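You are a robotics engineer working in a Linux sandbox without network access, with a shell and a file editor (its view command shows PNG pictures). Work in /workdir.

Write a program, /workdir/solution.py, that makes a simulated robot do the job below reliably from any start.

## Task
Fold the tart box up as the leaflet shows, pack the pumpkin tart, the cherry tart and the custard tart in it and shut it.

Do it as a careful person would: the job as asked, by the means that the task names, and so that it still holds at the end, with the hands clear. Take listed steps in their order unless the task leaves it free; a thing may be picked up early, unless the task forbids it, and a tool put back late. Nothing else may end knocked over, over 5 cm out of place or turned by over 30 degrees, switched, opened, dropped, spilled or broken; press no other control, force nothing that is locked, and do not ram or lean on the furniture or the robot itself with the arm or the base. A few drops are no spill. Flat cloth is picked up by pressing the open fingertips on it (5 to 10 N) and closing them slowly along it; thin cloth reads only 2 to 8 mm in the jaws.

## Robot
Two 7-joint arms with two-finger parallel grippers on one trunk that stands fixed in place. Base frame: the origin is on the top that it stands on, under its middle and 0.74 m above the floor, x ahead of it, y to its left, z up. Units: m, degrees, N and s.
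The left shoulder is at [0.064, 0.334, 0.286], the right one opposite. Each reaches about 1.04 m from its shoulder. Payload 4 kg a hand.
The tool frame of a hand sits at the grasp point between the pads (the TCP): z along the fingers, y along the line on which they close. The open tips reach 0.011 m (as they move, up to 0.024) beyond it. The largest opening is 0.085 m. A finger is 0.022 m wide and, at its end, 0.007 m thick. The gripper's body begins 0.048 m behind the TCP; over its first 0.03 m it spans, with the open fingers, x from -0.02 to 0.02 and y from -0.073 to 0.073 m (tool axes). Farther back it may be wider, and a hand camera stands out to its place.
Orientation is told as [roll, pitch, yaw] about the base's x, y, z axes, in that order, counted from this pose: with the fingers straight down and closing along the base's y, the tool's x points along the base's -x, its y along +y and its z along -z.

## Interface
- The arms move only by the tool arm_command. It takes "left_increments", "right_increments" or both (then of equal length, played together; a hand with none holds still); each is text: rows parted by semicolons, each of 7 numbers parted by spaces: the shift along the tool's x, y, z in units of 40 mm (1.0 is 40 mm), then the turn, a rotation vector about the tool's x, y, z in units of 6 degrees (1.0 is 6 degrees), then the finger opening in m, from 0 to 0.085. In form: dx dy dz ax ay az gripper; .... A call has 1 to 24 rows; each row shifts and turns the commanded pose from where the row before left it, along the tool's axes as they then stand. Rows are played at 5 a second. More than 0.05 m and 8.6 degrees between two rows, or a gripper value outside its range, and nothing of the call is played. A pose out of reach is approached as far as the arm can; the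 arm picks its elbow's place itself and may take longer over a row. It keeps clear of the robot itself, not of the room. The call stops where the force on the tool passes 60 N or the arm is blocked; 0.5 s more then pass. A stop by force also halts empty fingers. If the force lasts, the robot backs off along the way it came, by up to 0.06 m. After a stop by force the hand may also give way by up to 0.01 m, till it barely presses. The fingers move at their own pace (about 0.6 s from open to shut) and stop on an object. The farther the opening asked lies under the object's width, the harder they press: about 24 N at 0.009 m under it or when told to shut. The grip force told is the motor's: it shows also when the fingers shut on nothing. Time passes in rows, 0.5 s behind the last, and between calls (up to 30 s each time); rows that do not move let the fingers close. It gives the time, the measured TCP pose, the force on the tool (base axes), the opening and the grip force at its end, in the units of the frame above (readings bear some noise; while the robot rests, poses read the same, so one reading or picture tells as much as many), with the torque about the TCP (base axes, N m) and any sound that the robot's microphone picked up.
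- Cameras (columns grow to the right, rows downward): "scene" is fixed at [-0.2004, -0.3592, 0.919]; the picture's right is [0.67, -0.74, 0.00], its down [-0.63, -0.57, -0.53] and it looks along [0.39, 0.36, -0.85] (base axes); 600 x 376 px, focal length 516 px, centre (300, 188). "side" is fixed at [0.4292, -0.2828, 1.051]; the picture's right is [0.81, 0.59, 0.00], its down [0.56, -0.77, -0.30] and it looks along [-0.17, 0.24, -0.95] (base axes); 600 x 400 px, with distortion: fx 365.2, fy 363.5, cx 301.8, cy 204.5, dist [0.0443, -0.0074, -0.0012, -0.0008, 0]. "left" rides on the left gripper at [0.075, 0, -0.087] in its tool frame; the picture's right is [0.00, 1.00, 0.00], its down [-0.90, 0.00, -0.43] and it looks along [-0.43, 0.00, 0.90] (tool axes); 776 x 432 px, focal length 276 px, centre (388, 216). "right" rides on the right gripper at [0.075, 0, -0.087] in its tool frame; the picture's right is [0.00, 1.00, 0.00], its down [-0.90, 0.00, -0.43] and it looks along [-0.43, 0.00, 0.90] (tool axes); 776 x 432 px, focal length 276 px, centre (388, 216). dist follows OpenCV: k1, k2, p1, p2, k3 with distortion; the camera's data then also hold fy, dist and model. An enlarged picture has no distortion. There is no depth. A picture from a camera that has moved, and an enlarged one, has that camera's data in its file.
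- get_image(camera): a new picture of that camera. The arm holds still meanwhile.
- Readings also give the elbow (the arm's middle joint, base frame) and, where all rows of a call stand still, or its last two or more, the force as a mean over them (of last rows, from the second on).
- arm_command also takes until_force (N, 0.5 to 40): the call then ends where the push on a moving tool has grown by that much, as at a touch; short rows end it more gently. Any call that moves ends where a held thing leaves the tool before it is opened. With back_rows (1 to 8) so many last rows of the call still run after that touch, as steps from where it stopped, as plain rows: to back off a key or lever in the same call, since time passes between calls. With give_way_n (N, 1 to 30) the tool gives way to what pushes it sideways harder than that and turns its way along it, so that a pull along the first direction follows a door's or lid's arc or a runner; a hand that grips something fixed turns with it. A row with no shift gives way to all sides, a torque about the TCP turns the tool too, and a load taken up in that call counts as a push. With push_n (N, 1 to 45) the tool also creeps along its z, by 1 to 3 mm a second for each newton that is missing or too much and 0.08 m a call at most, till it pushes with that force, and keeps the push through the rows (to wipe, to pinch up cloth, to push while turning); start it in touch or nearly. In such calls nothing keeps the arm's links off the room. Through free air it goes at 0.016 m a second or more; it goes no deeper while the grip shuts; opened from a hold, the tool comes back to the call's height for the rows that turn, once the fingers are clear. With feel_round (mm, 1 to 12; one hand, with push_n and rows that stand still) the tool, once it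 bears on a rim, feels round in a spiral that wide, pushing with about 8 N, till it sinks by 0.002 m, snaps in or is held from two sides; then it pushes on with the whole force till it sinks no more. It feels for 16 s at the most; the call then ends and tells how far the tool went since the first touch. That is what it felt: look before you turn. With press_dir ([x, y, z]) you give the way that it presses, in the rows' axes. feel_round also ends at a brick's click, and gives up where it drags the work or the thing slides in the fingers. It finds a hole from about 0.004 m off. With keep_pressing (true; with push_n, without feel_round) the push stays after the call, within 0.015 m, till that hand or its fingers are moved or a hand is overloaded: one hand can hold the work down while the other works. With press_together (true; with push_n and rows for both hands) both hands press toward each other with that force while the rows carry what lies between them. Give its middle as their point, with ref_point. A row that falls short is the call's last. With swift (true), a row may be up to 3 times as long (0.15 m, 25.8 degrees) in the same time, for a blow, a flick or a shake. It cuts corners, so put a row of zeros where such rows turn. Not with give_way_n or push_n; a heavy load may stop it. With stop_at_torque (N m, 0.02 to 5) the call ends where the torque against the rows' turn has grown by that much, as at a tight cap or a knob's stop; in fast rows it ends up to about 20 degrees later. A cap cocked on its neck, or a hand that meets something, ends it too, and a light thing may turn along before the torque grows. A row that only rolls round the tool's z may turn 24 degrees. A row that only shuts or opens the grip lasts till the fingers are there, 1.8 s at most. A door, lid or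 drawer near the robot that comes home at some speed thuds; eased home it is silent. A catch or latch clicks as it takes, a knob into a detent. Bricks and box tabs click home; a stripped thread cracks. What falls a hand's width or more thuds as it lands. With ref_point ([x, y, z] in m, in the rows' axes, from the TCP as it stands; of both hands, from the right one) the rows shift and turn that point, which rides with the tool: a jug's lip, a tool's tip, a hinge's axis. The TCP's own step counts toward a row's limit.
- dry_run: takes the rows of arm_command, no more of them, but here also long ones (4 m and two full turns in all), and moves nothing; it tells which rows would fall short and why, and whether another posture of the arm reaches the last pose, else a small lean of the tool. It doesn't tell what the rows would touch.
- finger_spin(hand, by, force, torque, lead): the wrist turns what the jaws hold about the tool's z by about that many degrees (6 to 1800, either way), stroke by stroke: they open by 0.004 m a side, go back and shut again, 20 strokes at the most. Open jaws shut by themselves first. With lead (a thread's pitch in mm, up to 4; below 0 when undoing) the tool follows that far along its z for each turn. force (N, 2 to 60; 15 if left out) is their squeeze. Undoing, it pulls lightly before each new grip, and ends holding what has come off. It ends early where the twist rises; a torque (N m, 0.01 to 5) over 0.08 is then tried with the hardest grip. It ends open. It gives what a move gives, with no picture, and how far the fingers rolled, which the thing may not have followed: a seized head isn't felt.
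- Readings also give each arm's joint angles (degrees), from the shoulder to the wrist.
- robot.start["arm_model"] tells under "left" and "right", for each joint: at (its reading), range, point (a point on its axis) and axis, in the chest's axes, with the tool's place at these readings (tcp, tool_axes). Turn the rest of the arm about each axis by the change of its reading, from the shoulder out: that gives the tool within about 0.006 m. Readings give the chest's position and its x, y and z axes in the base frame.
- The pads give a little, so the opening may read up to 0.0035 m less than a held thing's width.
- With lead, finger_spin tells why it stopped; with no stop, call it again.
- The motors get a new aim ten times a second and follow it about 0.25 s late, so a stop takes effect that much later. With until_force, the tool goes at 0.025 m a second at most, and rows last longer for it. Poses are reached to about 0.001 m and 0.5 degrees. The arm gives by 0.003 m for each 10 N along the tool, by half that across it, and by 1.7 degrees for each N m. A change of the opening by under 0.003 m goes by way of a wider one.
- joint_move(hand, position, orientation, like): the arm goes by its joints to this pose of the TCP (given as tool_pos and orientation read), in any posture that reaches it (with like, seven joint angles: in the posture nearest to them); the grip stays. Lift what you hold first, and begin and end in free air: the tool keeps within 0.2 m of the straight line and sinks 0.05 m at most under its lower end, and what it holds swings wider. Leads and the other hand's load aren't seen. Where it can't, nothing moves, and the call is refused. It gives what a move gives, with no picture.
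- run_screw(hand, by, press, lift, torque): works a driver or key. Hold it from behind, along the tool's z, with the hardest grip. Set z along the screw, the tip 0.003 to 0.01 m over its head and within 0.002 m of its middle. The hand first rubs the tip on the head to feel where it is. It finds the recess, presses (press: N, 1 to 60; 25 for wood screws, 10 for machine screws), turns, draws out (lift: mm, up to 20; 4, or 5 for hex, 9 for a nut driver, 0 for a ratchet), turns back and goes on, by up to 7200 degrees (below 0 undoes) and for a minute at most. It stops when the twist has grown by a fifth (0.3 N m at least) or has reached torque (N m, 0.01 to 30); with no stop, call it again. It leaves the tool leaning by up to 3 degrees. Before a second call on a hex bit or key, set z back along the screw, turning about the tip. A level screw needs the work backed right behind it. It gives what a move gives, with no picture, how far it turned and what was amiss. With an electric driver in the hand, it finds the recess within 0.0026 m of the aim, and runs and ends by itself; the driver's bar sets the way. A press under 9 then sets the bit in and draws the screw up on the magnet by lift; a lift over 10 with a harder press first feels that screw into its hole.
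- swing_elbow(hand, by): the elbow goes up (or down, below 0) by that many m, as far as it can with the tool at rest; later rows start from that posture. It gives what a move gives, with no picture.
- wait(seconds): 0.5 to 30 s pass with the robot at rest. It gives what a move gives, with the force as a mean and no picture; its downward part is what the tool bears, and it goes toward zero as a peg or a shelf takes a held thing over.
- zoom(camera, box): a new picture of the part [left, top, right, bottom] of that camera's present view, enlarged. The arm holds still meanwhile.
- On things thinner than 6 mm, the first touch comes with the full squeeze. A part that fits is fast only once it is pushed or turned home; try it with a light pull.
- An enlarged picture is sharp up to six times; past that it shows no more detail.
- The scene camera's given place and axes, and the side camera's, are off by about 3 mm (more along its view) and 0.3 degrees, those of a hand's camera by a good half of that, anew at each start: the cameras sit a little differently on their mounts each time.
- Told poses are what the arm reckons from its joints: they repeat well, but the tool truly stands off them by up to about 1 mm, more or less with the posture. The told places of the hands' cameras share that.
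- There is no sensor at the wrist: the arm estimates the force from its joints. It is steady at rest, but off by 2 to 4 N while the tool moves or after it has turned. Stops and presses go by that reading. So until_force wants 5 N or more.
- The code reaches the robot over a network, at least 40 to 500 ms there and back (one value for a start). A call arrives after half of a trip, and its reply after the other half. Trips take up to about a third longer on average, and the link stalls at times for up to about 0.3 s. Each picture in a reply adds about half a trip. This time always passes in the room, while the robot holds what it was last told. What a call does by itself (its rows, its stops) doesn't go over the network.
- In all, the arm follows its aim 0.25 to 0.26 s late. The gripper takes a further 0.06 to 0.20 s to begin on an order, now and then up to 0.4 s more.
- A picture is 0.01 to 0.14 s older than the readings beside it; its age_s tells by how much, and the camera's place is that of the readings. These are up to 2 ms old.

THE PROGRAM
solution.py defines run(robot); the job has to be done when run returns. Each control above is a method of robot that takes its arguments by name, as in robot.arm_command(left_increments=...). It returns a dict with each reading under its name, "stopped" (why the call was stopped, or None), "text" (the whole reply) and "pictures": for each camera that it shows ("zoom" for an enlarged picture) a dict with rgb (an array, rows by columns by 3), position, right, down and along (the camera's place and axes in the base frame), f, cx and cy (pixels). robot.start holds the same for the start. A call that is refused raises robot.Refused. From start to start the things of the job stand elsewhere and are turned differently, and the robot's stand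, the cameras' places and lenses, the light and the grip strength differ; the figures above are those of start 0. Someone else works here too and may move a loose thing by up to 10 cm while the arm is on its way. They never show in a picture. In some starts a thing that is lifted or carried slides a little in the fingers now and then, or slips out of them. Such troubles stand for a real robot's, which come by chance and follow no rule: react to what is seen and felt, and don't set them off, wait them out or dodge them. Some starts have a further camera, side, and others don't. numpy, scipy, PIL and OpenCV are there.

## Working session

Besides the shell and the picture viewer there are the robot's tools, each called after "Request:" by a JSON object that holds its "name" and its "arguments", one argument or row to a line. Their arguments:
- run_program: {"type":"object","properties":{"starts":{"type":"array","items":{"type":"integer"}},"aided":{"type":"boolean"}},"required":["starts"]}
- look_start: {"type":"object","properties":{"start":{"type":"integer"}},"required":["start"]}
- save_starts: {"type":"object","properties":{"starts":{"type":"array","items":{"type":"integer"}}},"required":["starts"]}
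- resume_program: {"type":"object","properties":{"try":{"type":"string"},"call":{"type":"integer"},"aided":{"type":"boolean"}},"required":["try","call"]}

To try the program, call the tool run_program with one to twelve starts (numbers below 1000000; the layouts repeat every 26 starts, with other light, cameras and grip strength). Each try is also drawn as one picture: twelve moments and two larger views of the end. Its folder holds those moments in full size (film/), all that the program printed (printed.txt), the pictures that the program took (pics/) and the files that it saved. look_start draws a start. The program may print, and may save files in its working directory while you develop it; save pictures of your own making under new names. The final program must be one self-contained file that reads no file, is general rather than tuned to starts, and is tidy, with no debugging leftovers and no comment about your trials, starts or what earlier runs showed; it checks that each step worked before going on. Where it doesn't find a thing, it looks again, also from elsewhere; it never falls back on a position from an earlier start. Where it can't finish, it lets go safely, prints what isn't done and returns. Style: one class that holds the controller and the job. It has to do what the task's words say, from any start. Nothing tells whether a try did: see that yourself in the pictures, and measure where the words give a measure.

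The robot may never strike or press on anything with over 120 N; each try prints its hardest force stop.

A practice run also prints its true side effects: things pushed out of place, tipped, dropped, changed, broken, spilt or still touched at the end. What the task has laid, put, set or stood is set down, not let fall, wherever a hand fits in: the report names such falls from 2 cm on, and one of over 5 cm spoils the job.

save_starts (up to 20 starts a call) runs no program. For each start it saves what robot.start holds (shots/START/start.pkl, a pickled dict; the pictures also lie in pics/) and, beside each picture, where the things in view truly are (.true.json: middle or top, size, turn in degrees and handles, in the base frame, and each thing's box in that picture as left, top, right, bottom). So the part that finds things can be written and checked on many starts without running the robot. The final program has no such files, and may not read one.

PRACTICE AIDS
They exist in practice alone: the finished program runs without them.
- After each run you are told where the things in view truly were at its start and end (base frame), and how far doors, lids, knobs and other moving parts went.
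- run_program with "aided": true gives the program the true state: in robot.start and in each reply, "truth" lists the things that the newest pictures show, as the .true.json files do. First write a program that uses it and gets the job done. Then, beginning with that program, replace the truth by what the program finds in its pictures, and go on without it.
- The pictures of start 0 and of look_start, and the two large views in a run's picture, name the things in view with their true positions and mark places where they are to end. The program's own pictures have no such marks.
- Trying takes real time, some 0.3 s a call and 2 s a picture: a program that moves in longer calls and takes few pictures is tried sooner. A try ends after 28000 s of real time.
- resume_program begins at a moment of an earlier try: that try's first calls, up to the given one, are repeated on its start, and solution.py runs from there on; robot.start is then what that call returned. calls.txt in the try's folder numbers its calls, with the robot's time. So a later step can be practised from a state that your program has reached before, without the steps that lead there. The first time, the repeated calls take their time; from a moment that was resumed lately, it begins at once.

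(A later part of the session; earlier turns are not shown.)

```bash
cd /workdir; cat src/c_plan.py
```

```text
    # ================================================================ room to move
    # Each slack is in mm, or scaled to count alike.

    def arm_line(self, hand, place):
        """The shoulder, the elbow and the wrist, with the elbow up."""
        shoulder, wrist = self.shoulder[hand], place.point - WRIST * place.axes[..., 2]
        length = np.linalg.norm(wrist - shoulder, axis=-1, keepdims=True)
        along = np.minimum((UPPER_ARM ** 2 + length ** 2 - FOREARM ** 2) / (2 * length), UPPER_ARM)
        out = (wrist - shoulder) / length
        return shoulder, shoulder + out * along + unit(UP - out * out[..., 2:]) * np.sqrt(
            UPPER_ARM ** 2 - along ** 2), wrist

    def joint_slack(self, hand, place):
        """The slack of the arm's joints, and the twist of its last one."""
        shoulder, elbow, wrist = self.arm_line(hand, place)
        down, forearm, side = place.axes[..., 2], unit(wrist - elbow), unit(np.cross(UP, wrist - shoulder))
        length = np.linalg.norm(wrist - shoulder, axis=-1)
        bend = np.degrees(np.arctan2(dot(np.cross(forearm, down), side), dot(forearm, down)))
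        swerve = np.degrees(np.abs(np.arcsin(dot(down, side))))
        twist = np.degrees(np.arctan2(dot(forearm, place.axes[..., 1]), dot(forearm, place.axes[..., 0])))
        return np.min([length - 254, 718 - length, 3 * (bend - 4), 2 * (110 - bend), 3 * (2.5 * bend - swerve),
                       1.5 * (168 - np.abs(twist))], 0), twist

    def room_slack(self, place):
        middles, radii = hand_balls(place)
        return (on_map(self.room, middles, 2) - radii).min(-1) - 2

    def hand_slack(self, hand, place):
        return np.minimum(self.joint_slack(hand, place)[0], self.room_slack(place))

    def link_gaps(self, hand, place, other):
        """The gaps between the two arms' links; the last is that between the hands, taken as rods."""
        links = []
        for side, where in ((hand, place), (OTHER[hand], other)):
            joints = [*self.arm_line(side, where), where.point - 100 * where.axes[..., 2]]
            links.append(list(zip(joints, joints[1:])))
        return np.array(np.broadcast_arrays(*(segment_gap(*a, *b) for a, b in itertools.product(*links)))) - 105

    def arms_apart(self, hand, place, other):
        return self.link_gaps(hand, place, other)[:-1].min(0)

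    def robot_apart(self, hand, place, other):
        return np.minimum(self.arms_apart(hand, place, other), hands_apart(place, other))

    def chart_rests(self):
        """Finds where each hand can wait, high up near its shoulder, and maps the room that this leaves the other."""
        for hand, side in zip(HANDS, (1, -1)):
            places = [tips_at(*(self.shoulder[hand] + radius * heading(side * angle))[:2], height, side * (angle + 115))
                      for height in (240, 320) for radius, angle in (
                          (270, -20), (250, 5), (220, -45), (220, 35), (170, -20), (170, 10), (170, 70))]
            self.rests[hand] = [place for place in places if self.hand_slack(hand, place) > 5]
            work = Place(MAP_POINTS[::4, ::4] + 90 * UP, FINGERS_DOWN, 0)
            gaps = np.array([self.link_gaps(OTHER[hand], work, rest).min(0) for rest in self.rests[hand]])
            self.elbow_room[OTHER[hand]] = np.minimum.accumulate(gaps[..., ::side], 2)[..., ::side].max(0)

    def alone_slack(self, hand, place):
        """The slack that a working hand has from the other one at rest."""
        return on_map(self.elbow_room[hand], place.point - 0.7 * WRIST * place.axes[..., 2], 4)

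    def off_card(self, place, card):
        """The slack between a hand and the standing parts of the box."""
        middles, radii = hand_balls(place)
        return (card.query(in_box(middles, self.pose))[0] - radii).min(-1) - 8

    def card_slack(self, folds, poses):
        """The slack of the card in the room, and of its footing on the table."""
        feet = [(x, y, 0) for x in (-60, 60) for y in (-55, 55 if folds['back'] > 20 else 110)]
        return np.minimum(1.5 * (on_map(self.room, placed(card_points(folds, 30), poses), 2).min(-1) - 5),
                          on_map(self.table, placed(feet, poses)).min(-1))

    # ================================================================ travelling

    def crossing(self, hand, start, goal, height, bulge):
        """A path up to a height, across it in a bow, and down."""
        ends = np.array([(*place.point[:2], max(place.point[2], height)) for place in (start, goal)])
        arm = bearing(self.arm_line(hand, stacked([start, goal]))[2] - self.shoulder[hand])
        twist = wrap(bearing(stacked([start, goal]).axes[..., 0]) - arm)
        spin = wrap(arm[1] - arm[0]) + twist[1] - twist[0]
        tilt = Rotation.from_matrix(start.axes.T @ yawed(-spin) @ goal.axes).as_rotvec()
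        count = max(np.hypot(np.linalg.norm(ends[1] - ends[0]), 3 * bulge) / 34,
                    np.hypot(spin, np.degrees(np.linalg.norm(tilt))) / 8.3)
        share = np.linspace(0, 1, int(count) + 2)
        across = ends[0] + np.outer(share, ends[1] - ends[0]) + np.outer(
            bulge * np.sin(np.pi * share), heading(bearing(ends[1] - ends[0]) + 90))
        up, down = (np.linspace(place.point, end, int(np.ceil((end - place.point)[2] / 34)), endpoint=False)
                    for place, end in zip((start, goal), ends))
        share = np.r_[np.zeros(len(up)), share, np.ones(len(down))]
        axes = yawed(share * spin) @ start.axes @ Rotation.from_rotvec(np.outer(share, tilt)).as_matrix()
        return Place(np.vstack([up, across, down[::-1]]), axes, max(start.grip, goal.grip))

    def leg(self, hand, start, goal, other=None):
        """The best path of one hand past the room, the card and the other hand, and its cost."""
        best, card = (np.inf, None), card_above(self.folds, 50)
        for height, bulge in itertools.product((0, 130, 170, 210, 260, 370), (0, 50, -50, 120, -120)):
            path = self.crossing(hand, start, goal, height, bulge)
            rows = np.arange(len(path.point))
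            if len(rows) + 0.5 >= best[0]:
                continue
            slack = np.minimum(self.hand_slack(hand, path), self.off_card(path, card))
            if other is not None:
                slack = np.minimum(slack, self.robot_apart(hand, path, other))
            # A tight start or goal excuses the rows next to it.
            excuse = np.maximum(8 - slack[0] - 1.5 * rows, min(8 - slack[-1], 16) - 1.5 * rows[::-1])
            least = (slack + excuse.clip(0)).min()
            cost = len(rows) + 50 * np.exp(-least / 5) if least > LEAST_SLACK else np.inf
            if cost < best[0]:
                best = (cost, [Place(point, axes, goal.grip) for point, axes in zip(path.point, path.axes)])
        return best

    def travel(self, goals):
        """Brings both hands to base-frame places: together if they can, else in turn, if need be by way of a rest."""
        paths = {hand: self.leg(hand, self.aim[hand], goals[hand])[1] for hand in HANDS}
        if all(paths.values()):
            rows = max(map(len, paths.values()))
            paths = {hand: path + path[-1:] * (rows - len(path)) for hand, path in paths.items()}
            gaps = self.robot_apart('left', stacked(paths['left']), stacked(paths['right']))
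            if gaps.min() > min(15, gaps[0] - 1, gaps[-1] - 1):
                self.move(paths, 45)
                return self.resync(*HANDS)
        orders = [[(hand, goals[hand]), (OTHER[hand], goals[OTHER[hand]])] for hand in HANDS]
        orders += [[(order[1][0], rest)] + order for order in orders for rest in self.rests[order[1][0]]]
        best = (np.inf, [])
        for order in orders:
            places, total, legs = dict(self.aim), 0, []
            for hand, goal in order:
                if total < best[0]:
                    cost, path = self.leg(hand, places[hand], goal, places[OTHER[hand]])
                    places[hand], total, legs = goal, total + cost, legs + [{hand: path}]
            best = min(best, (total, legs), key=lambda option: option[0])
        if not best[1]:
            raise Trouble('the hands found no clear path')
        for leg in best[1]:
            self.move(leg, 45)
        return self.resync(*HANDS)

    def travel_alone(self, hand, places):
        """Brings one hand to the first of its base-frame places, and the other out of the way of them all."""
        idle = OTHER[hand]
        rests = [self.aim[idle]] * int(fingertips(self.aim[idle])[2] > 230) + self.rests[idle]
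        gaps = [min(self.robot_apart(hand, stacked(places), rest).min(), 40) for rest in rests]
        if max(gaps) < 3 * LEAST_SLACK:
            raise Trouble('the idle hand found no place out of the way')
        self.travel({hand: places[0], idle: rests[np.argmax(gaps)]})

    # ================================================================ where the box has to lie

    def keys_slack(self, hand, keys, poses, most, least=LEAST_SLACK, alone=False):
        """For each box pose, the slack of a hand at its key places, which it must reach without unwinding.

        The slack is at most `most`, and is not worked out further once it is down to `least`.
        """
        slack, twist = np.minimum(np.full(len(poses), AMPLE_SLACK), most), np.full(len(poses), np.nan)
        for key in keys:
            live = np.flatnonzero(slack > least)
            place = in_base(key, poses[live])
            joints, turned = self.joint_slack(hand, place)
            slack[live] = np.minimum(slack[live], np.where(np.abs(turned - twist[live]) > 180, -np.inf, joints))
            twist[live] = turned
            if fingertips(key)[2] < 8:
                slack[live] = np.minimum(slack[live], on_map(self.table, place.point))
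            if alone:
                slack[live] = np.minimum(slack[live], self.alone_slack(hand, place))
        for key in keys:
            live = np.flatnonzero(slack > least)
            slack[live] = np.minimum(slack[live], self.room_slack(in_base(key, poses[live])))
        return slack

    def best_ways(self, step, folds, poses):
        """For each box pose, the best slack for a step and what gives it: the numbers of hand, way and help."""
        best, choice = np.full(len(poses), LEAST_SLACK), np.zeros((len(poses), 3), int)
        card = np.minimum(self.card_slack(folds, poses), self.card_slack({**folds, **step.folds}, poses))
        if step.tart in self.tarts:
            gaps = (placed(card_points(folds, 30), poses) - self.tarts[step.tart])[..., :2]
            card = np.minimum(card, np.linalg.norm(gaps, axis=-1).min(-1) - 75)
        walls = card_above(folds, 12)
        for w, way in enumerate(step.ways):
            caps = [self.help_slack(way.keys, keys, walls if step.force else None) for keys in way.helps]
            for h, hand in enumerate(HANDS):
                own = self.keys_slack(hand, way.keys, poses, np.minimum(card, way.hands[hand]), best, not way.helps)
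                for k, keys in enumerate(way.helps or [None]):
                    live = np.flatnonzero(np.minimum(own, caps[k] if keys else np.inf) > best)
                    slack = own[live]
                    if keys and live.size:
                        slack = self.keys_slack(OTHER[hand], keys, poses[live], np.minimum(slack, caps[k]), best[live])
                        live, slack = live[slack > best[live]], slack[slack > best[live]]
                        for pair in itertools.zip_longest(way.keys, keys, fillvalue=keys[-1]) if live.size else ():
                            slack = np.minimum(slack, self.arms_apart(hand, *(in_base(key, poses[live]) for key in pair)))
                    choice[live[slack > best[live]]] = h, w, k
                    best[live] = np.maximum(best[live], slack)
        return best, choice

    @staticmethod
    def help_slack(work, keys, walls):
        """The slack of the helping hand from the working one; if it holds the card down, from the walls too."""
        slack = 2 * min(hands_apart(stacked(work), key).min() for key in keys) + 6
        if walls is None:
            return slack
        middles, radii = hand_balls(stacked(keys))
        lean = np.linalg.norm(keys[-1].axes[:2, 2])
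        return min(slack, 3 * (walls.query(middles)[0] - radii).min() + 12, AMPLE_SLACK - 25 * lean)

    @staticmethod
    def holds_to_move(folds):
        """Box-frame places by which the box can be moved: pressed on while it is flat, else pinched by a wall."""
        if folds['lid'] > 55:
            return []
        pinches = [tips_at(84 * s, -25, 12, facing, grip=30)
                   for s in (1, -1) if folds['side', s] > 60 for facing in (90, -90)]
        if folds['inner'] > 60:
            pinches += [tips_at(45 * s, -73, 12, facing, grip=30) for s in (1, -1) for facing in (0, 180)]
        return pinches or [tips_at(x, y, CARD, facing) for facing in (45, 135, 225, 315)
                           for x, y in ((0, 0), (55, 0), (-55, 0), (0, -50), (0, 50), (0, 160), (0, 230))]

    def plan_moves(self, steps):
        """Chooses for each step a pose for the box, so that it has room and is moved little.

        Gives the plan's cost and, for each step, the pose before it and the moves that lead on from there: the hand,
        its hold and the box's poses on the way.
        """
        xs, ys = (np.arange(low + (at - low) % 18, high, 18) for at, low, high in zip(self.pose, (0, -420), (540, 420)))
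        yaws = self.pose[2] + np.arange(36) * 10.0
        poses = np.stack(np.meshgrid(xs, ys, yaws, indexing='ij'), -1)
        stages = list(itertools.accumulate([self.folds] + [step.folds for step in steps], lambda a, b: {**a, **b}))
        tightest = min(0, self.card_slack(self.folds, self.pose) - 1)
        usable = np.max([self.card_slack(folds, poses.reshape(-1, 3)) for folds in (stages[0], stages[-1])], 0)
        usable = usable.reshape(poses.shape[:3]) > tightest
        poses, count = poses[usable], usable.sum()
        number = np.pad(np.where(usable, np.cumsum(usable).reshape(usable.shape) - 1, -1), ((1,), (1,), (0,)),
                        constant_values=-1)
        pairs = []
        for offset in list(itertools.product((-1, 0, 1), repeat=3))[:13]:
            twin = np.roll(number, offset, (0, 1, 2))
            pairs.append(np.column_stack([number.ravel(), twin.ravel()])[((number >= 0) & (twin >= 0)).ravel()])
        one, two = np.vstack(pairs).T
        stride = np.linalg.norm(wrap(poses[one] - poses[two]) * (1, 1, 1.5), axis=1) / 400
        value, plans, known = np.zeros(count), [], {}
        for step, folds in reversed(list(zip(steps, stages))):
            slack = self.best_ways(step, folds, poses)[0]
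            value += np.where(slack > LEAST_SLACK, 8 * np.exp(-slack / 7), 1000 if step is not steps[0] else 1e6)
            # Layer 0 of the graph is the box at rest, each other layer the box in one hold; the last node is the goal.
            holds = list(itertools.product(HANDS, self.holds_to_move(folds)))
            card, nodes = self.card_slack(folds, poses), np.arange(count)
            edges = [(np.full(count, (len(holds) + 1) * count), nodes, value + 1)]
            for layer, (hand, hold) in enumerate(holds, 1):
                key = hand, hold.point.tobytes(), hold.axes.tobytes()
                if key not in known:
                    known[key] = self.keys_slack(hand, [hold], poses, AMPLE_SLACK, alone=True)
                fits = (known[key] > 3) & (card > (tightest if step is steps[0] else 0))
                toll = 1 + 6 * np.exp(-np.minimum(known[key], card).clip(-20) / 7)
                go = fits[one] & fits[two] & ((poses[one, 2] == poses[two, 2]) | (hold.grip > 0))
                for a, b, cost in ((nodes[fits], nodes[fits] + layer * count, 0.7 + 0.3 * toll[fits]),
                                   (one[go] + layer * count, two[go] + layer * count,
                                    stride[go] * (toll[one[go]] + toll[two[go]]) / 2)):
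                    edges += [(a, b, cost), (b, a, cost)]
            a, b, cost = map(np.concatenate, zip(*edges))
            goal = (len(holds) + 1) * count
            value, onward = csgraph.dijkstra(sparse.csr_matrix((cost, (a, b)), (goal + 1,) * 2), indices=goal,
                                             return_predecessors=True)
            value = value[:count] - 1
            plans.insert(0, (holds, onward, goal))
        node, plan = np.argmin(np.linalg.norm(poses - self.pose, axis=1)), {}
        total = value[node]
        for step, (holds, onward, goal) in zip(steps, plans):
            route = [node]
            while onward[route[-1]] != goal:
                route.append(onward[route[-1]])
            plan[step.name] = poses[node], [(*holds[layer - 1], poses[np.array(list(part)) % count])
                                            for layer, part in itertools.groupby(route, lambda n: n // count) if layer]
            node = route[-1]
        return total, plan
```

```bash
cd /workdir; cat src/d_see.py src/e_look.py
```

```text
    # ================================================================ pictures

    def snap(self, hand):
        """A picture from a hand's camera, with the robot's own parts masked."""
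        return self.to_view(hand, self.call('get_image', camera=hand)['pictures'][hand])

    def to_view(self, hand, picture):
        colour = cv2.cvtColor(np.asarray(picture['rgb'], np.float32) / 255, cv2.COLOR_RGB2Lab)
        view = View(hand, colour, None, np.array(picture['position']) * 1000,
                    np.array([picture['right'], picture['down'], picture['along']], float),
                    float(picture['f']), np.array([picture['cx'], picture['cy']]) - 0.5)
        return view._replace(clear=self.not_robot(view))

    def not_robot(self, view):
        """The mask of the pixels that show no part of the robot."""
        rows, columns = view.colour.shape[:2]
        v, u = np.mgrid[1.5:rows:4, 1.5:columns:4]
        rays = unit(np.dstack([u - view.centre[0], v - view.centre[1], np.full_like(u, view.focal)]) @ view.axes)
        hidden = np.zeros(u.shape, bool)
        rods = [(np.array(a, float), np.array(b, float), radius) for a, b, radius in MAST]
        for hand in HANDS:
            place, shoulder = self.measured(hand), self.shoulder[hand]
            elbow, wrist = self.reading(hand, 'elbow') * 1000, place.point - place.axes[:, 2] * WRIST
            rods += [(shoulder * (1, 1, 0), shoulder, 50), (shoulder, elbow, 52), (elbow, wrist, 48)]
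            blocks = hand_blocks(place.grip)
            if hand == view.hand:
                blocks = blocks[:-2]
            else:
                rods.append((wrist, place.point - place.axes[:, 2] * 140, 50))
            start, slope = (view.origin - place.point) @ place.axes, 1 / (rays @ place.axes + 1e-9)
            for low, high in blocks:
                one, two = (low - start) * slope, (high - start) * slope
                hidden |= np.maximum(np.minimum(one, two).max(-1), 0) < np.maximum(one, two).min(-1)
        for a, b, radius in rods:
            hidden |= segment_gap(view.origin, view.origin + rays * 1500, a, b) < radius
        hidden = cv2.dilate(hidden.astype(np.uint8), np.ones((3, 3), np.uint8))
        return 1 - cv2.resize(hidden, (columns, rows), interpolation=cv2.INTER_NEAREST)

    def camera(self, view):
        """The camera's place and axes, corrected by what is known of its mounting error."""
        error = self.mount_error[6 * HANDS.index(view.hand):][:6]
        axes = Rotation.from_rotvec(np.radians(error[3:])).as_matrix() @ view.axes
        return view.origin - error[:3] @ axes, axes

    def project(self, view, points):
        origin, axes = self.camera(view)
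        seen = (points - origin) @ axes.T
        return view.centre + view.focal * seen[..., :2] / np.maximum(seen[..., 2:], 1.0)

    @staticmethod
    def sample(image, pixels):
        """The image's values at sub-pixel places; zero outside it."""
        flat = np.clip(pixels, -9, 9999).reshape(len(pixels), -1, 2).astype(np.float32)
        values = cv2.remap(image, flat, None, cv2.INTER_LINEAR)
        return values.reshape(pixels.shape[:-1] + image.shape[2:])

    def from_above(self, view, image, height, corner=MAP_CORNER, cell=MAP_CELL, shape=MAP_SHAPE):
        """An image of this view laid onto the level plane at this height, and where it is valid."""
        origin, axes = self.camera(view)
        lens = np.array([[view.focal, 0, view.centre[0]], [0, view.focal, view.centre[1]], [0, 0, 1]])
        plane = np.column_stack([[0, cell, 0], [cell, 0, 0], np.array([*corner, height]) - origin])
        warp = lens @ axes @ plane
        laid, valid = (cv2.warpPerspective(one, warp, shape[::-1], flags=cv2.INTER_LINEAR | cv2.WARP_INVERSE_MAP)
                       for one in (image, view.clear))
        in_front = np.add.outer(warp[2, 1] * np.arange(shape[0]), warp[2, 0] * np.arange(shape[1])) + warp[2, 2] > 30
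        return laid, cv2.erode(valid * in_front, np.ones((3, 3), np.uint8)).astype(np.float32)

    # ================================================================ seeing the box

    def edges_in(self, view, pose, folds):
        """The card's edge samples that this view shows."""
        frames = list(panel_frames(folds).values())
        spin, shift = (np.array([frame[i] for frame in frames]) for i in (0, 1))
        origin, axes = self.camera(view)
        eyes = np.einsum('pji,pj->pi', spin, in_box(origin, pose) - shift)
        inner_face = eyes[EDGE_PANEL, 2] > CARD / 2
        bend = np.array([folds[name] for name in CREASES] + [0.0])[EDGE_CREASE]
        corner = CARD / 2 * np.tan(np.radians(np.clip(bend, 0, 100)) / 2) * np.where(inner_face, -1, 0.7)
        flat = EDGE_POINT + EDGE_NORMAL * corner[:, None] + np.outer(inner_face, UP * CARD)
        sight = unit(eyes[EDGE_PANEL] - flat)
        cut_face = (EDGE_CREASE < 0) & ((sight * EDGE_NORMAL).sum(1) > 0.05)
        shown = cut_face | (((EDGE_CREASE < 0) | (bend > 40)) & (np.abs(sight[:, 2]) > 0.15))
        spins = spin[EDGE_PANEL]
        points = np.einsum('nij,nj->ni', spins, flat) + shift[EDGE_PANEL]
        normals = np.einsum('nij,nj->ni', spins, EDGE_NORMAL)
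        for index, (_, corners) in enumerate(PANELS.values()):
            target = (points - np.where(cut_face, 0.0, 2.5)[:, None] * normals - shift[index]) @ spin[index]
            share = (CARD / 2 - eyes[index, 2]) / (target[:, 2] - eyes[index, 2] + 1e-9)
            crossing = eyes[index] + (target - eyes[index]) * share[:, None]
            shown &= (EDGE_PANEL == index) | (share < 0) | (share > 1) | (outside_by(corners, crossing) > 1.0)
        through = spins[:, :, 2] * np.where(inner_face, -CARD, CARD)[:, None] * cut_face[:, None]
        pixel, along, out, back = (self.project(view, placed(points + step, pose))
                                   for step in (0, np.cross(normals, spins[:, :, 2]), normals + through, through))
        across = unit((along - pixel)[:, ::-1] * (1, -1))
        across *= np.sign((across * (out - pixel)).sum(1, keepdims=True))
        for offset in (-4, 4):
            shown &= self.sample(view.clear, pixel + offset * across) > 0
        points = placed(points, pose)
        scale = view.focal / np.maximum((points - origin) @ axes[2], 1.0)
        band = ((back - pixel) * across).sum(1)
        return Edges(np.flatnonzero(shown), *(one[shown] for one in (points, pixel, across, scale, band)))

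    def edge_strength(self, view, edges, reach):
        """Pixel offsets across each edge, and how much the picture looks like that edge at each."""
        count = int(np.ceil(2 * np.clip(reach * np.median(edges.scale), 1.0, 40)))
        width = np.clip(np.round(2 * edges.band), 3, 24).astype(int)[:, None]
        steps = (np.arange(-count - 4, count + width.max() + 4) + 0.5) / 2
        tangent = edges.across[:, ::-1] * (1, -1) * edges.scale[:, None]
        line = edges.pixel[:, None] + steps[None, :, None] * edges.across[:, None]
        profile = sum(self.sample(view.colour, line + slide * tangent[:, None]) for slide in (-2, -1, 0, 1, 2)) / 5
        total = np.pad(np.cumsum(profile, 1), ((0, 0), (1, 0), (0, 0)))
        rows, at = np.arange(len(width))[:, None], np.arange(2 * count + 1)[None] + 4
        inside, band, beyond = ((total[rows, end] - total[rows, start]) / (end - start)[..., None]
                                for start, end in ((at - 3, at), (at, at + width), (at + width, at + width + 3)))
        paleness = np.array([1.0, -1.0, 0.0])
        dark_band = (inside - band) @ paleness + 0.5 * np.clip((beyond - band) @ paleness, 0, None)
        step = np.linalg.norm((inside - band) * (0.7, 1.4, 1.4), axis=-1)
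        contrast = np.where(edges.band[:, None] > 0.8, np.clip(dark_band, 0, None), step)
        strength = contrast / (contrast + 12) * (0.25 + 0.75 * self.cardness(view.hand, inside))
        return np.arange(-count, count + 1) / 2, strength

    def cardness(self, hand, colour):
        """How much a colour is the card's, whatever the brightness."""
        tint = colour[..., 1:] / (colour[..., :1] + 16)
        return np.exp(-(((tint - self.card_tint[hand]) / (0.09, 0.13)) ** 2).sum(-1))

    def match_edges(self, view, edges, reach):
        """For each edge the pixel offset at which it is seen, and the strength there."""
        offsets, strength = self.edge_strength(view, edges, reach)
        span = np.maximum(reach * edges.scale, 1.5)[:, None]
        best = np.argmax((strength * np.exp(-0.5 * (offsets / span) ** 2))[:, 1:-1], 1) + 1
        left, peak, right = (strength[np.arange(len(best)), best + i] for i in (-1, 0, 1))
        nudge = np.clip((right - left) / np.maximum(2 * (2 * peak - left - right), 1e-4), -1, 1)
        return offsets[best] + nudge / 2, peak

    def fit_box(self, views, pose, folds, slack, reaches, learn=False):
        """Fits the box pose, its folds (within `slack`) and the cameras' mounting errors to the views.

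        Returns the pose, the folds, the share of edges that agree, and the pose's uncertainty in mm.
        """
        creases, mounts = slice(3, 3 + len(CREASES)), slice(3 + len(CREASES), 15 + len(CREASES))
        size = mounts.stop + 3 * len(views)
        known_error, pose = self.mount_error.copy(), np.array(pose, float)
        start = np.r_[pose, [folds[name] for name in CREASES], known_error, np.zeros(3 * len(views))]
        spread = np.r_[30, 30, 10, [slack[name] for name in CREASES], np.full(12, np.inf), [0.5] * 3 * len(views)]
        prior = np.diag(1 / spread ** 2)
        prior[mounts, mounts] = self.mount_information
        state = start.copy()
        for reach in reaches:
            information, pull, agree, count = prior.copy(), prior @ (start - state), 0.0, 0
            frames = panel_frames(folds)
            pivots = placed([frames[n][0] @ CREASE_LINES[n][0] + frames[n][1] for n in CREASES], pose)
            hinges = np.array([frames[n][0] @ CREASE_LINES[n][1] for n in CREASES]) @ turn(UP, pose[2]).T
            for number, view in enumerate(views):
                own = slice(mounts.stop + 3 * number, mounts.stop + 3 * number + 3)
                view = view._replace(origin=view.origin - state[own])
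                edges = self.edges_in(view, pose, folds)
                if len(edges.index) < 10:
                    continue
                offset, strength = self.match_edges(view, edges, reach)
                origin, axes = self.camera(view)
                seen = (edges.point - origin) @ axes.T
                # The edge's shift in mm for a shift of its point, in the camera's and in the base's axes.
                lens = np.column_stack([edges.across, -(edges.across * seen[:, :2]).sum(1) / seen[:, 2]])
                base = lens @ axes
                slope = np.zeros((len(offset), size))
                slope[:, :2], slope[:, own] = base[:, :2], base
                slope[:, 2] = np.radians(np.cross(edges.point - pose * (1, 1, 0), base)[:, 2])
                slope[:, creases] = CARRIES[EDGE_PANEL[edges.index]] * np.radians(
                    (np.cross(hinges, edges.point[:, None] - pivots) * base[:, None]).sum(-1))
                first = mounts.start + 6 * HANDS.index(view.hand)
                slope[:, first:first + 6] = np.hstack([lens, np.radians(np.cross(seen, lens))])
                miss = offset / edges.scale
                noise = 0.6 + 0.7 / edges.scale
                weight = (np.clip(strength / 0.35, 0, 1) ** 2 * np.where(EDGE_CREASE[edges.index] < 0, 1.0, 0.25)
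                          / (1 + (miss / (0.3 * reach + 0.3 / edges.scale)) ** 2) ** 2 / noise ** 2 / 2)
                information += slope.T @ (slope * weight[:, None])
                pull += slope.T @ (weight * miss)
                cut = EDGE_CREASE[edges.index] < 0
                agree += (cut & (strength > 0.15) & (np.abs(miss) < 0.6 + 0.6 / edges.scale)).sum()
                count += cut.sum()
            state += np.linalg.solve(information, pull)
            pose, folds = state[:3].copy(), dict(zip(CREASES, state[creases]))
            self.mount_error = state[mounts].copy()
        covariance = np.linalg.inv(information)
        agreement = agree / max(count, 60)
        if learn and agreement > 0.55:
            self.mount_information = np.linalg.inv(covariance[mounts, mounts])
        else:
            self.mount_error = known_error
        doubt = np.sqrt(covariance[0, 0] + covariance[1, 1] + covariance[2, 2] * np.radians(120) ** 2)
        return pose, folds, agreement, doubt

    def scan_folds(self, views, pose, folds, ranges):
        """The folds with the named creases set to those of their angles at which the edges show best."""
        moving = CARRIES[:, [CREASES.index(name) for name in ranges]].any(1)
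        best = (-1.0, folds)
        for angles in itertools.product(*ranges.values()):
            trial, total, count = {**folds, **dict(zip(ranges, angles))}, 0.0, 0
            for view in views:
                edges = self.edges_in(view, pose, trial)
                keep = moving[EDGE_PANEL[edges.index]] & (EDGE_CREASE[edges.index] < 0)
                if keep.any():
                    total += self.edge_strength(view, Edges(*(one[keep] for one in edges)), 1.6)[1].max(1).sum()
                    count += keep.sum()
            best = max(best, (total / (count + 8), trial), key=lambda pair: pair[0])
        return best[1], best[0]

    def search_box(self, views, folds, centre, half, yaws):
        """The likeliest poses of the box, folded like this, within `half` of `centre`."""
        cut = EDGE_CREASE < 0
        frames = list(panel_frames(folds).values())
        spin, shift = (np.array([frame[i] for frame in frames])[EDGE_PANEL[cut]] for i in (0, 1))
        points = np.einsum('nij,nj->ni', spin, EDGE_POINT[cut] + UP * CARD / 2) + shift
        tangents = np.einsum('nij,nj->ni', spin, np.cross(EDGE_NORMAL[cut], UP))
        level = np.abs(tangents[:, 2]) < 0.3
        return self.sweep(views, points[level], bearing(tangents[level]) + 90, centre, half, yaws)

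    def sweep(self, views, points, normals, centre, half, yaws):
        """The poses at which a shape's level edges (points, bearings of their normals) show best."""
        cell, bins = 2.0, 8
        margin = np.linalg.norm(points[:, :2], axis=1).max() + 10
        levels, level_of = np.unique(np.round((points[:, 2] - 2) / 8) * 8 + 2, return_inverse=True)
        corner = np.asarray(centre, float) - half - margin
        shape = tuple(2 * np.ceil((np.asarray(half) + margin) / cell).astype(int))
        maps = []
        for level in levels:
            total, seen = np.zeros((bins, shape[0] // 2, shape[1] // 2), np.float32), 0.6
            for view in views:
                laid, valid = self.from_above(view, view.colour, level, corner, cell, shape)
                laid = cv2.GaussianBlur(laid, (0, 0), 0.8) * np.float32([0.7, 1.4, 1.4])
                dx, dy = np.gradient(laid, axis=(0, 1))
                xx, xy, yy = ((p * q).sum(-1) for p, q in ((dx, dx), (dx, dy), (dy, dy)))
                for k, angle in enumerate(np.arange(bins) * 2 * np.pi / bins):
                    aligned = ((xx - yy) * np.cos(angle) + 2 * xy * np.sin(angle)) / (xx + yy + 6) * valid
                    total[k] += cv2.dilate(aligned.astype(np.float32), np.ones((3, 3), np.uint8))[::2, ::2]
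                seen = seen + valid[::2, ::2]
            maps.append(total / seen)
        rows, columns = (np.asarray(half) / cell).astype(int)
        scores = np.zeros((len(yaws), rows, columns), np.float32)
        for score, yaw in zip(scores, yaws):
            cells = np.round((placed(points, (margin, margin, yaw))[:, :2]) / (2 * cell)).astype(int)
            kinds = np.round((normals + yaw) * bins / 180).astype(int) % bins
            for (row, column), kind, level in zip(cells, kinds, level_of):
                score += maps[level][kind, row:row + rows, column:column + columns]
        peaks = np.argwhere(scores == ndimage.maximum_filter(scores, 7))
        peaks = peaks[np.argsort(-scores[tuple(peaks.T)])[:4]]
        return [np.array([*(corner + margin + 2 * cell * peak[1:]), yaws[peak[0]]]) for peak in peaks]

    def learn_tint(self, views, pose):
        """Takes the card's tint for each camera from the flat blank."""
        spots = placed([(x, y, CARD) for x in range(-70, 71, 20) for y in range(-150, 280, 20)], pose)
        for hand in HANDS:
            colours = np.vstack([self.sample(view.colour, pixels)[self.sample(view.clear, pixels) > 0]
                                 for view in views if view.hand == hand for pixels in [self.project(view, spots)]])
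            if len(colours) > 30:
                self.card_tint[hand] = np.median(colours[:, 1:] / (colours[:, :1] + 16), 0)

    # ================================================================ seeing the room and the tarts

    def agreement_at(self, views, height, corner=MAP_CORNER, cell=MAP_CELL, shape=MAP_SHAPE):
        """How well the views' textures agree on a level plane: high where a surface truly lies there."""
        textures, seen = [], 0
        for view in views:
            laid, valid = self.from_above(view, np.log(cv2.GaussianBlur(view.colour[..., 0], (0, 0), 0.9) + 10),
                                          height, corner, cell, shape)
            valid = cv2.erode(valid, np.ones((5, 5), np.uint8))
            fine = laid - cv2.GaussianBlur(laid, (0, 0), 2.5)
            textures.append(valid * fine / np.sqrt(cv2.blur(fine * fine, (7, 7)) + 0.005 ** 2))
            seen = seen + valid
        pairs = sum(textures) ** 2 - sum(one * one for one in textures)
        return cv2.blur(pairs, (9, 9)) / (cv2.blur(seen * (seen - 1), (9, 9)) + 0.8)


    def board_points(self):
        return [] if self.board is None else placed(BOARD_POINTS, self.board)

    def chart_table(self, views):
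        """Maps the table top and the open air beyond its edges; all else counts as standing in the way."""
        corner, cell = np.array([-1200.0, -1600.0]), 8.0
        floor = cv2.GaussianBlur(self.agreement_at(views, -TABLE_HEIGHT, corner, cell, (400, 400)), (0, 0), 4)
        air = np.zeros(MAP_SHAPE, bool)
        for view in views:
            below = view.origin + (MAP_POINTS - view.origin) * (1 + TABLE_HEIGHT / view.origin[2])
            air |= self.from_above(view, view.clear, 0)[1] * self.sample(
                floor, (below[..., :2] - corner)[..., ::-1] / cell) > 0.15
        table = cv2.GaussianBlur(self.agreement_at(views, 0), (0, 0), 2) > 0.22
        known = [*placed(card_points(self.folds, filled=True), self.pose), *self.board_points()]
        table |= near_points(known, 30) | near_points([(0, 0, 0), *self.shoulder.values()], 115)
        free = signed_distance(signed_distance(table | air, MAP_CELL) > -14, MAP_CELL) > 14
        gaps, _ = ndimage.label(~free)
        free |= np.bincount(gaps.ravel())[gaps] * MAP_CELL ** 2 < 6000
        self.free = signed_distance(free, MAP_CELL) > 10
        beyond = signed_distance(signed_distance(air & ~table, MAP_CELL) > 15, MAP_CELL) > -15
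        self.table = signed_distance(free & ~beyond, MAP_CELL) - 25

    def chart_room(self):
        """Maps how far each point over the table lies from everything that is in the way."""
        cell = 2 * MAP_CELL
        points = MAP_POINTS[::2, ::2, None] + np.outer(np.arange(0, 400, cell), UP)
        x, y, z = np.moveaxis(points, -1, 0)
        overhead = (z > 290) & (x > 0) & (x + np.abs(y) < 620) & (np.abs(y) < 370)
        low = near_points(self.board_points(), 8) | near_points(self.tarts.values(), TART_RADIUS)
        free = (self.free[::2, ::2, None] | overhead) & ~(low[::2, ::2, None] & (z <= 30))
        near = (x < 140) & (z >= 12)
        for a, b, radius in [*MAST, *((shoulder * (1, 1, 0), shoulder, 48) for shoulder in self.shoulder.values())]:
            free[near] &= segment_gap(points[near], points[near], np.array(a), np.array(b)) > radius
        self.room = signed_distance(free, cell)
        self.chart_rests()

    def spot_tarts(self, view, centre, half, height):
        """The tarts that a view shows near a point, taken to have their tops at this height: name, place, score."""
        cell, corner = 1.5, np.asarray(centre[:2]) - half - 36
        shape = tuple(np.broadcast_to(2 * (np.asarray(half) + 36) / cell, 2).astype(int))
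        laid, valid = self.from_above(view, view.colour, height, corner, cell, shape)
        tint = cv2.GaussianBlur(laid[..., 1:] / (laid[..., :1] + 16), (0, 0), 1.0)
        marks = np.dstack([tint[..., 0], tint[..., 1] - 2 * tint[..., 0]])
        rays = heading(np.arange(0, 360, 22.5))[:, :2] / cell

        def ring(image, radius):
            return np.array([cv2.warpAffine(image, np.float32([[1, 0, -dy], [0, 1, -dx]]), shape[::-1])
                             for dx, dy in rays * radius])

        seen = ring(valid, 19) * ring(valid, 26) > 0.99
        contrast = np.arctan((ring(marks, 19) - ring(marks, 26)) / 0.2) * seen[..., None]
        score = np.sort(contrast, 0)[2:9].mean(0).max(-1) * (seen.sum(0) >= 13)
        spotted = []
        for peak in np.argwhere((score > 0.55) & (score == ndimage.maximum_filter(score, 21))):
            patch = tuple(slice(max(at - 6, 0), at + 7) for at in peak)
            middle = np.array([part.start for part in patch]) + ndimage.center_of_mass(
                (score[patch] - 0.7 * score[tuple(peak)]).clip(0))
            filling = self.sample(tint, np.vstack([middle + rays * radius for radius in (6, 12, 17)])[:, ::-1])
            colour = np.median(filling, 0)
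            blotchy = np.median(np.linalg.norm(filling - colour, axis=1)) / np.linalg.norm(colour)
            for name, (low, high, depth) in FILLINGS.items():
                merit = score[tuple(peak)] - blotchy / 2
                if low < bearing(colour) < high and np.linalg.norm(colour) > depth and merit > 0.55:
                    spotted.append((name, np.array([*(corner + cell * middle), height]), merit))
        return spotted

    # ================================================================ looking

    def survey(self):
        """Pictures of the whole table from high up, three from each hand."""
        rounds, views = {}, []
        for hand, side in zip(HANDS, (1, -1)):
            places = [tips_at(x, side * y, 335, side * facing, -lean * heading(side * facing)[:2])
                      for x, y, facing, lean in ((325, 160, 90, 0.08), (360, 150, 0, 0.25), (340, 160, -90, 0.25))]
            rounds[hand] = places[::-1] if self.reading(hand, 'joint angles')[6] > -25 else places
        if self.room is None:
            first, second = sorted(HANDS, key=lambda hand: self.aim[hand].point @ self.shoulder[hand])
            try:
                self.jump(first, rounds[first][0])
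            except self.robot.Refused:
                first, second = second, first
                self.jump(first, rounds[first][0])
            self.jump(second, rounds[second][0])
        else:
            self.travel({hand: rounds[hand][0] for hand in HANDS})
        for stop in range(3):
            self.move({hand: [rounds[hand][stop]] for hand in HANDS})
            views += [self.snap(hand) for hand in HANDS]
        self.resync(*HANDS)
        return views

    def view_of(self, point, avoid=()):
        """Brings a hand over a point and takes a picture; `avoid` lists camera places that were used before."""
        choices = []
        for hand, angle, radius, height, facing in itertools.product(
                HANDS, range(0, 360, 45), (40, 110, 190), (200, 320), (-50, 0, 50)):
            place = tips_at(*(point + radius * heading(angle))[:2], height, angle + facing)
            lens = place.point + place.axes @ (75, 0, -87)
            if self.hand_slack(hand, place) > 8 and all(np.linalg.norm(lens - used) > 130 for used in avoid):
                choices.append((radius + abs(height - 320) / 2 + abs(abs(facing) - 50) / 2, hand, place))
        if not choices:
            raise Trouble('no camera can be brought there')
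        _, hand, place = min(choices, key=lambda choice: choice[0])
        self.travel_alone(hand, [place])
        return self.snap(hand)

    def find_box(self, views, centre, half, yaws):
        """The best fit of the box, folded as it is, within `half` of `centre`."""
        slack = {name: 3.0 if self.folds[name] > 10 else 0.5 for name in CREASES}
        return max((self.fit_box(views, pose, self.folds, slack, (8, 5, 3, 2))
                    for pose in self.search_box(views, self.folds, centre, np.array(half), yaws)),
                   key=lambda fit: fit[2])

    def find_tarts(self, views, names, centre=(250, 0), half=(400, 720)):
        """The middles of the named tarts' tops, as far as the views show them."""
        found, merits = {}, {}
        for view in views:
            lens = self.camera(view)[0]
            for name, point, merit in self.spot_tarts(view, centre, half, BOARD_HEIGHT + TART_TOP):
                merit += unit(lens - point)[2]
                if name in names and merit > merits.get(name, 0):
                    height = self.height_under(point) + TART_TOP
                    found[name], merits[name] = lens + (point - lens) * (height - lens[2]) / (point - lens)[2], merit
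        return found

    def height_under(self, point):
        """The height of what a tart at this point stands on: the board, the card or the table."""
        if self.board is None or outside_by(BOARD_OUTLINE, in_box(point, self.board)) < 0:
            return BOARD_HEIGHT
        return CARD if outside_by(PANELS['floor'][1], in_box(point, self.pose)) < 0 else 0.0

    def chart(self, views):
        """Finds the tarts and their board in the views, and maps the room round them."""
        self.tarts = self.find_tarts(views, TARTS)
        if self.tarts:
            points, normals = along_outline(BOARD_OUTLINE, 5.0)
            self.board = self.sweep(views, points + UP * BOARD_HEIGHT, bearing(normals),
                                    np.median(list(self.tarts.values()), 0)[:2], np.array([100, 100]),
                                    np.arange(-90, 90, 3.0))[0]
        self.chart_table(views)
        self.chart_room()

    def take_stock(self):
        """Finds the flat blank and the tarts, and learns the cameras' errors and the room."""
        for _ in range(2):
            views = self.survey()
            self.pose, _, agreement, _ = self.find_box(views, (250, 0), (260, 440), np.arange(-180, 180, 2.5))
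            if agreement > 0.7:
                break
        else:
            raise Trouble('the blank was not found')
        self.learn_tint(views, self.pose)
        self.pose = self.fit_box(views, self.pose, self.folds, dict.fromkeys(CREASES, 0.3), (4, 3, 2, 2, 1.5), True)[0]
        self.chart(views)
        for turn_number in range(4):
            if len(self.tarts) == len(TARTS) and all(self.free_at(tart, 75) for tart in self.tarts.values()):
                break
            spot = np.mean(list(self.tarts.values()), 0) if self.tarts else (220, 480 * (-1) ** turn_number, 0)
            views.append(self.view_of(np.array(spot), [view.origin for view in views[6:]]))
            self.chart(views)

    def free_at(self, point, radius):
        return self.free[near_points([point], radius)].all()

    def look(self, *worked):
        """Finds the box and its folds again; gives how far the box lies from where it was thought to be."""
        views = [self.snap(hand) for hand in HANDS]
        before = self.pose
        self.pose, self.folds = self.see_box(views, worked)
        return self.distance(before, self.pose)

    @staticmethod
    def distance(one, two):
        return np.linalg.norm((one - two)[:2]) + 2.5 * abs(wrap(one[2] - two[2]))

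    def see_box(self, views, worked):
        """The box's pose and folds in these views; the creases just `worked` may stand at any angle."""
        slack = {name: 15.0 if name in worked else 4.0 if self.folds[name] > 10 else 1.0 for name in CREASES}
        fits = [self.fit_box(views, self.pose, self.folds, slack, (6, 4, 3, 2))]
        if fits[0][2] < 0.6:
            fits.append(self.find_box(views, self.pose[:2], (130, 130), self.pose[2] + np.arange(-45, 46, 2.5)))
        pose, folds, agreement, _ = max(fits, key=lambda fit: fit[2])
        for name in worked:
            folds = self.scan_folds(views, pose, folds, {name: np.arange(0, 121, 4.0)})[0]
        pose, folds, agreement, doubt = self.fit_box(views, pose, folds, {**slack, **dict.fromkeys(worked, 5.0)}, (3, 2, 1.5))
        self.dbg = f'a{fits[0][2]:.2f}>{agreement:.2f} d{doubt:.1f}'
        return pose, folds
```

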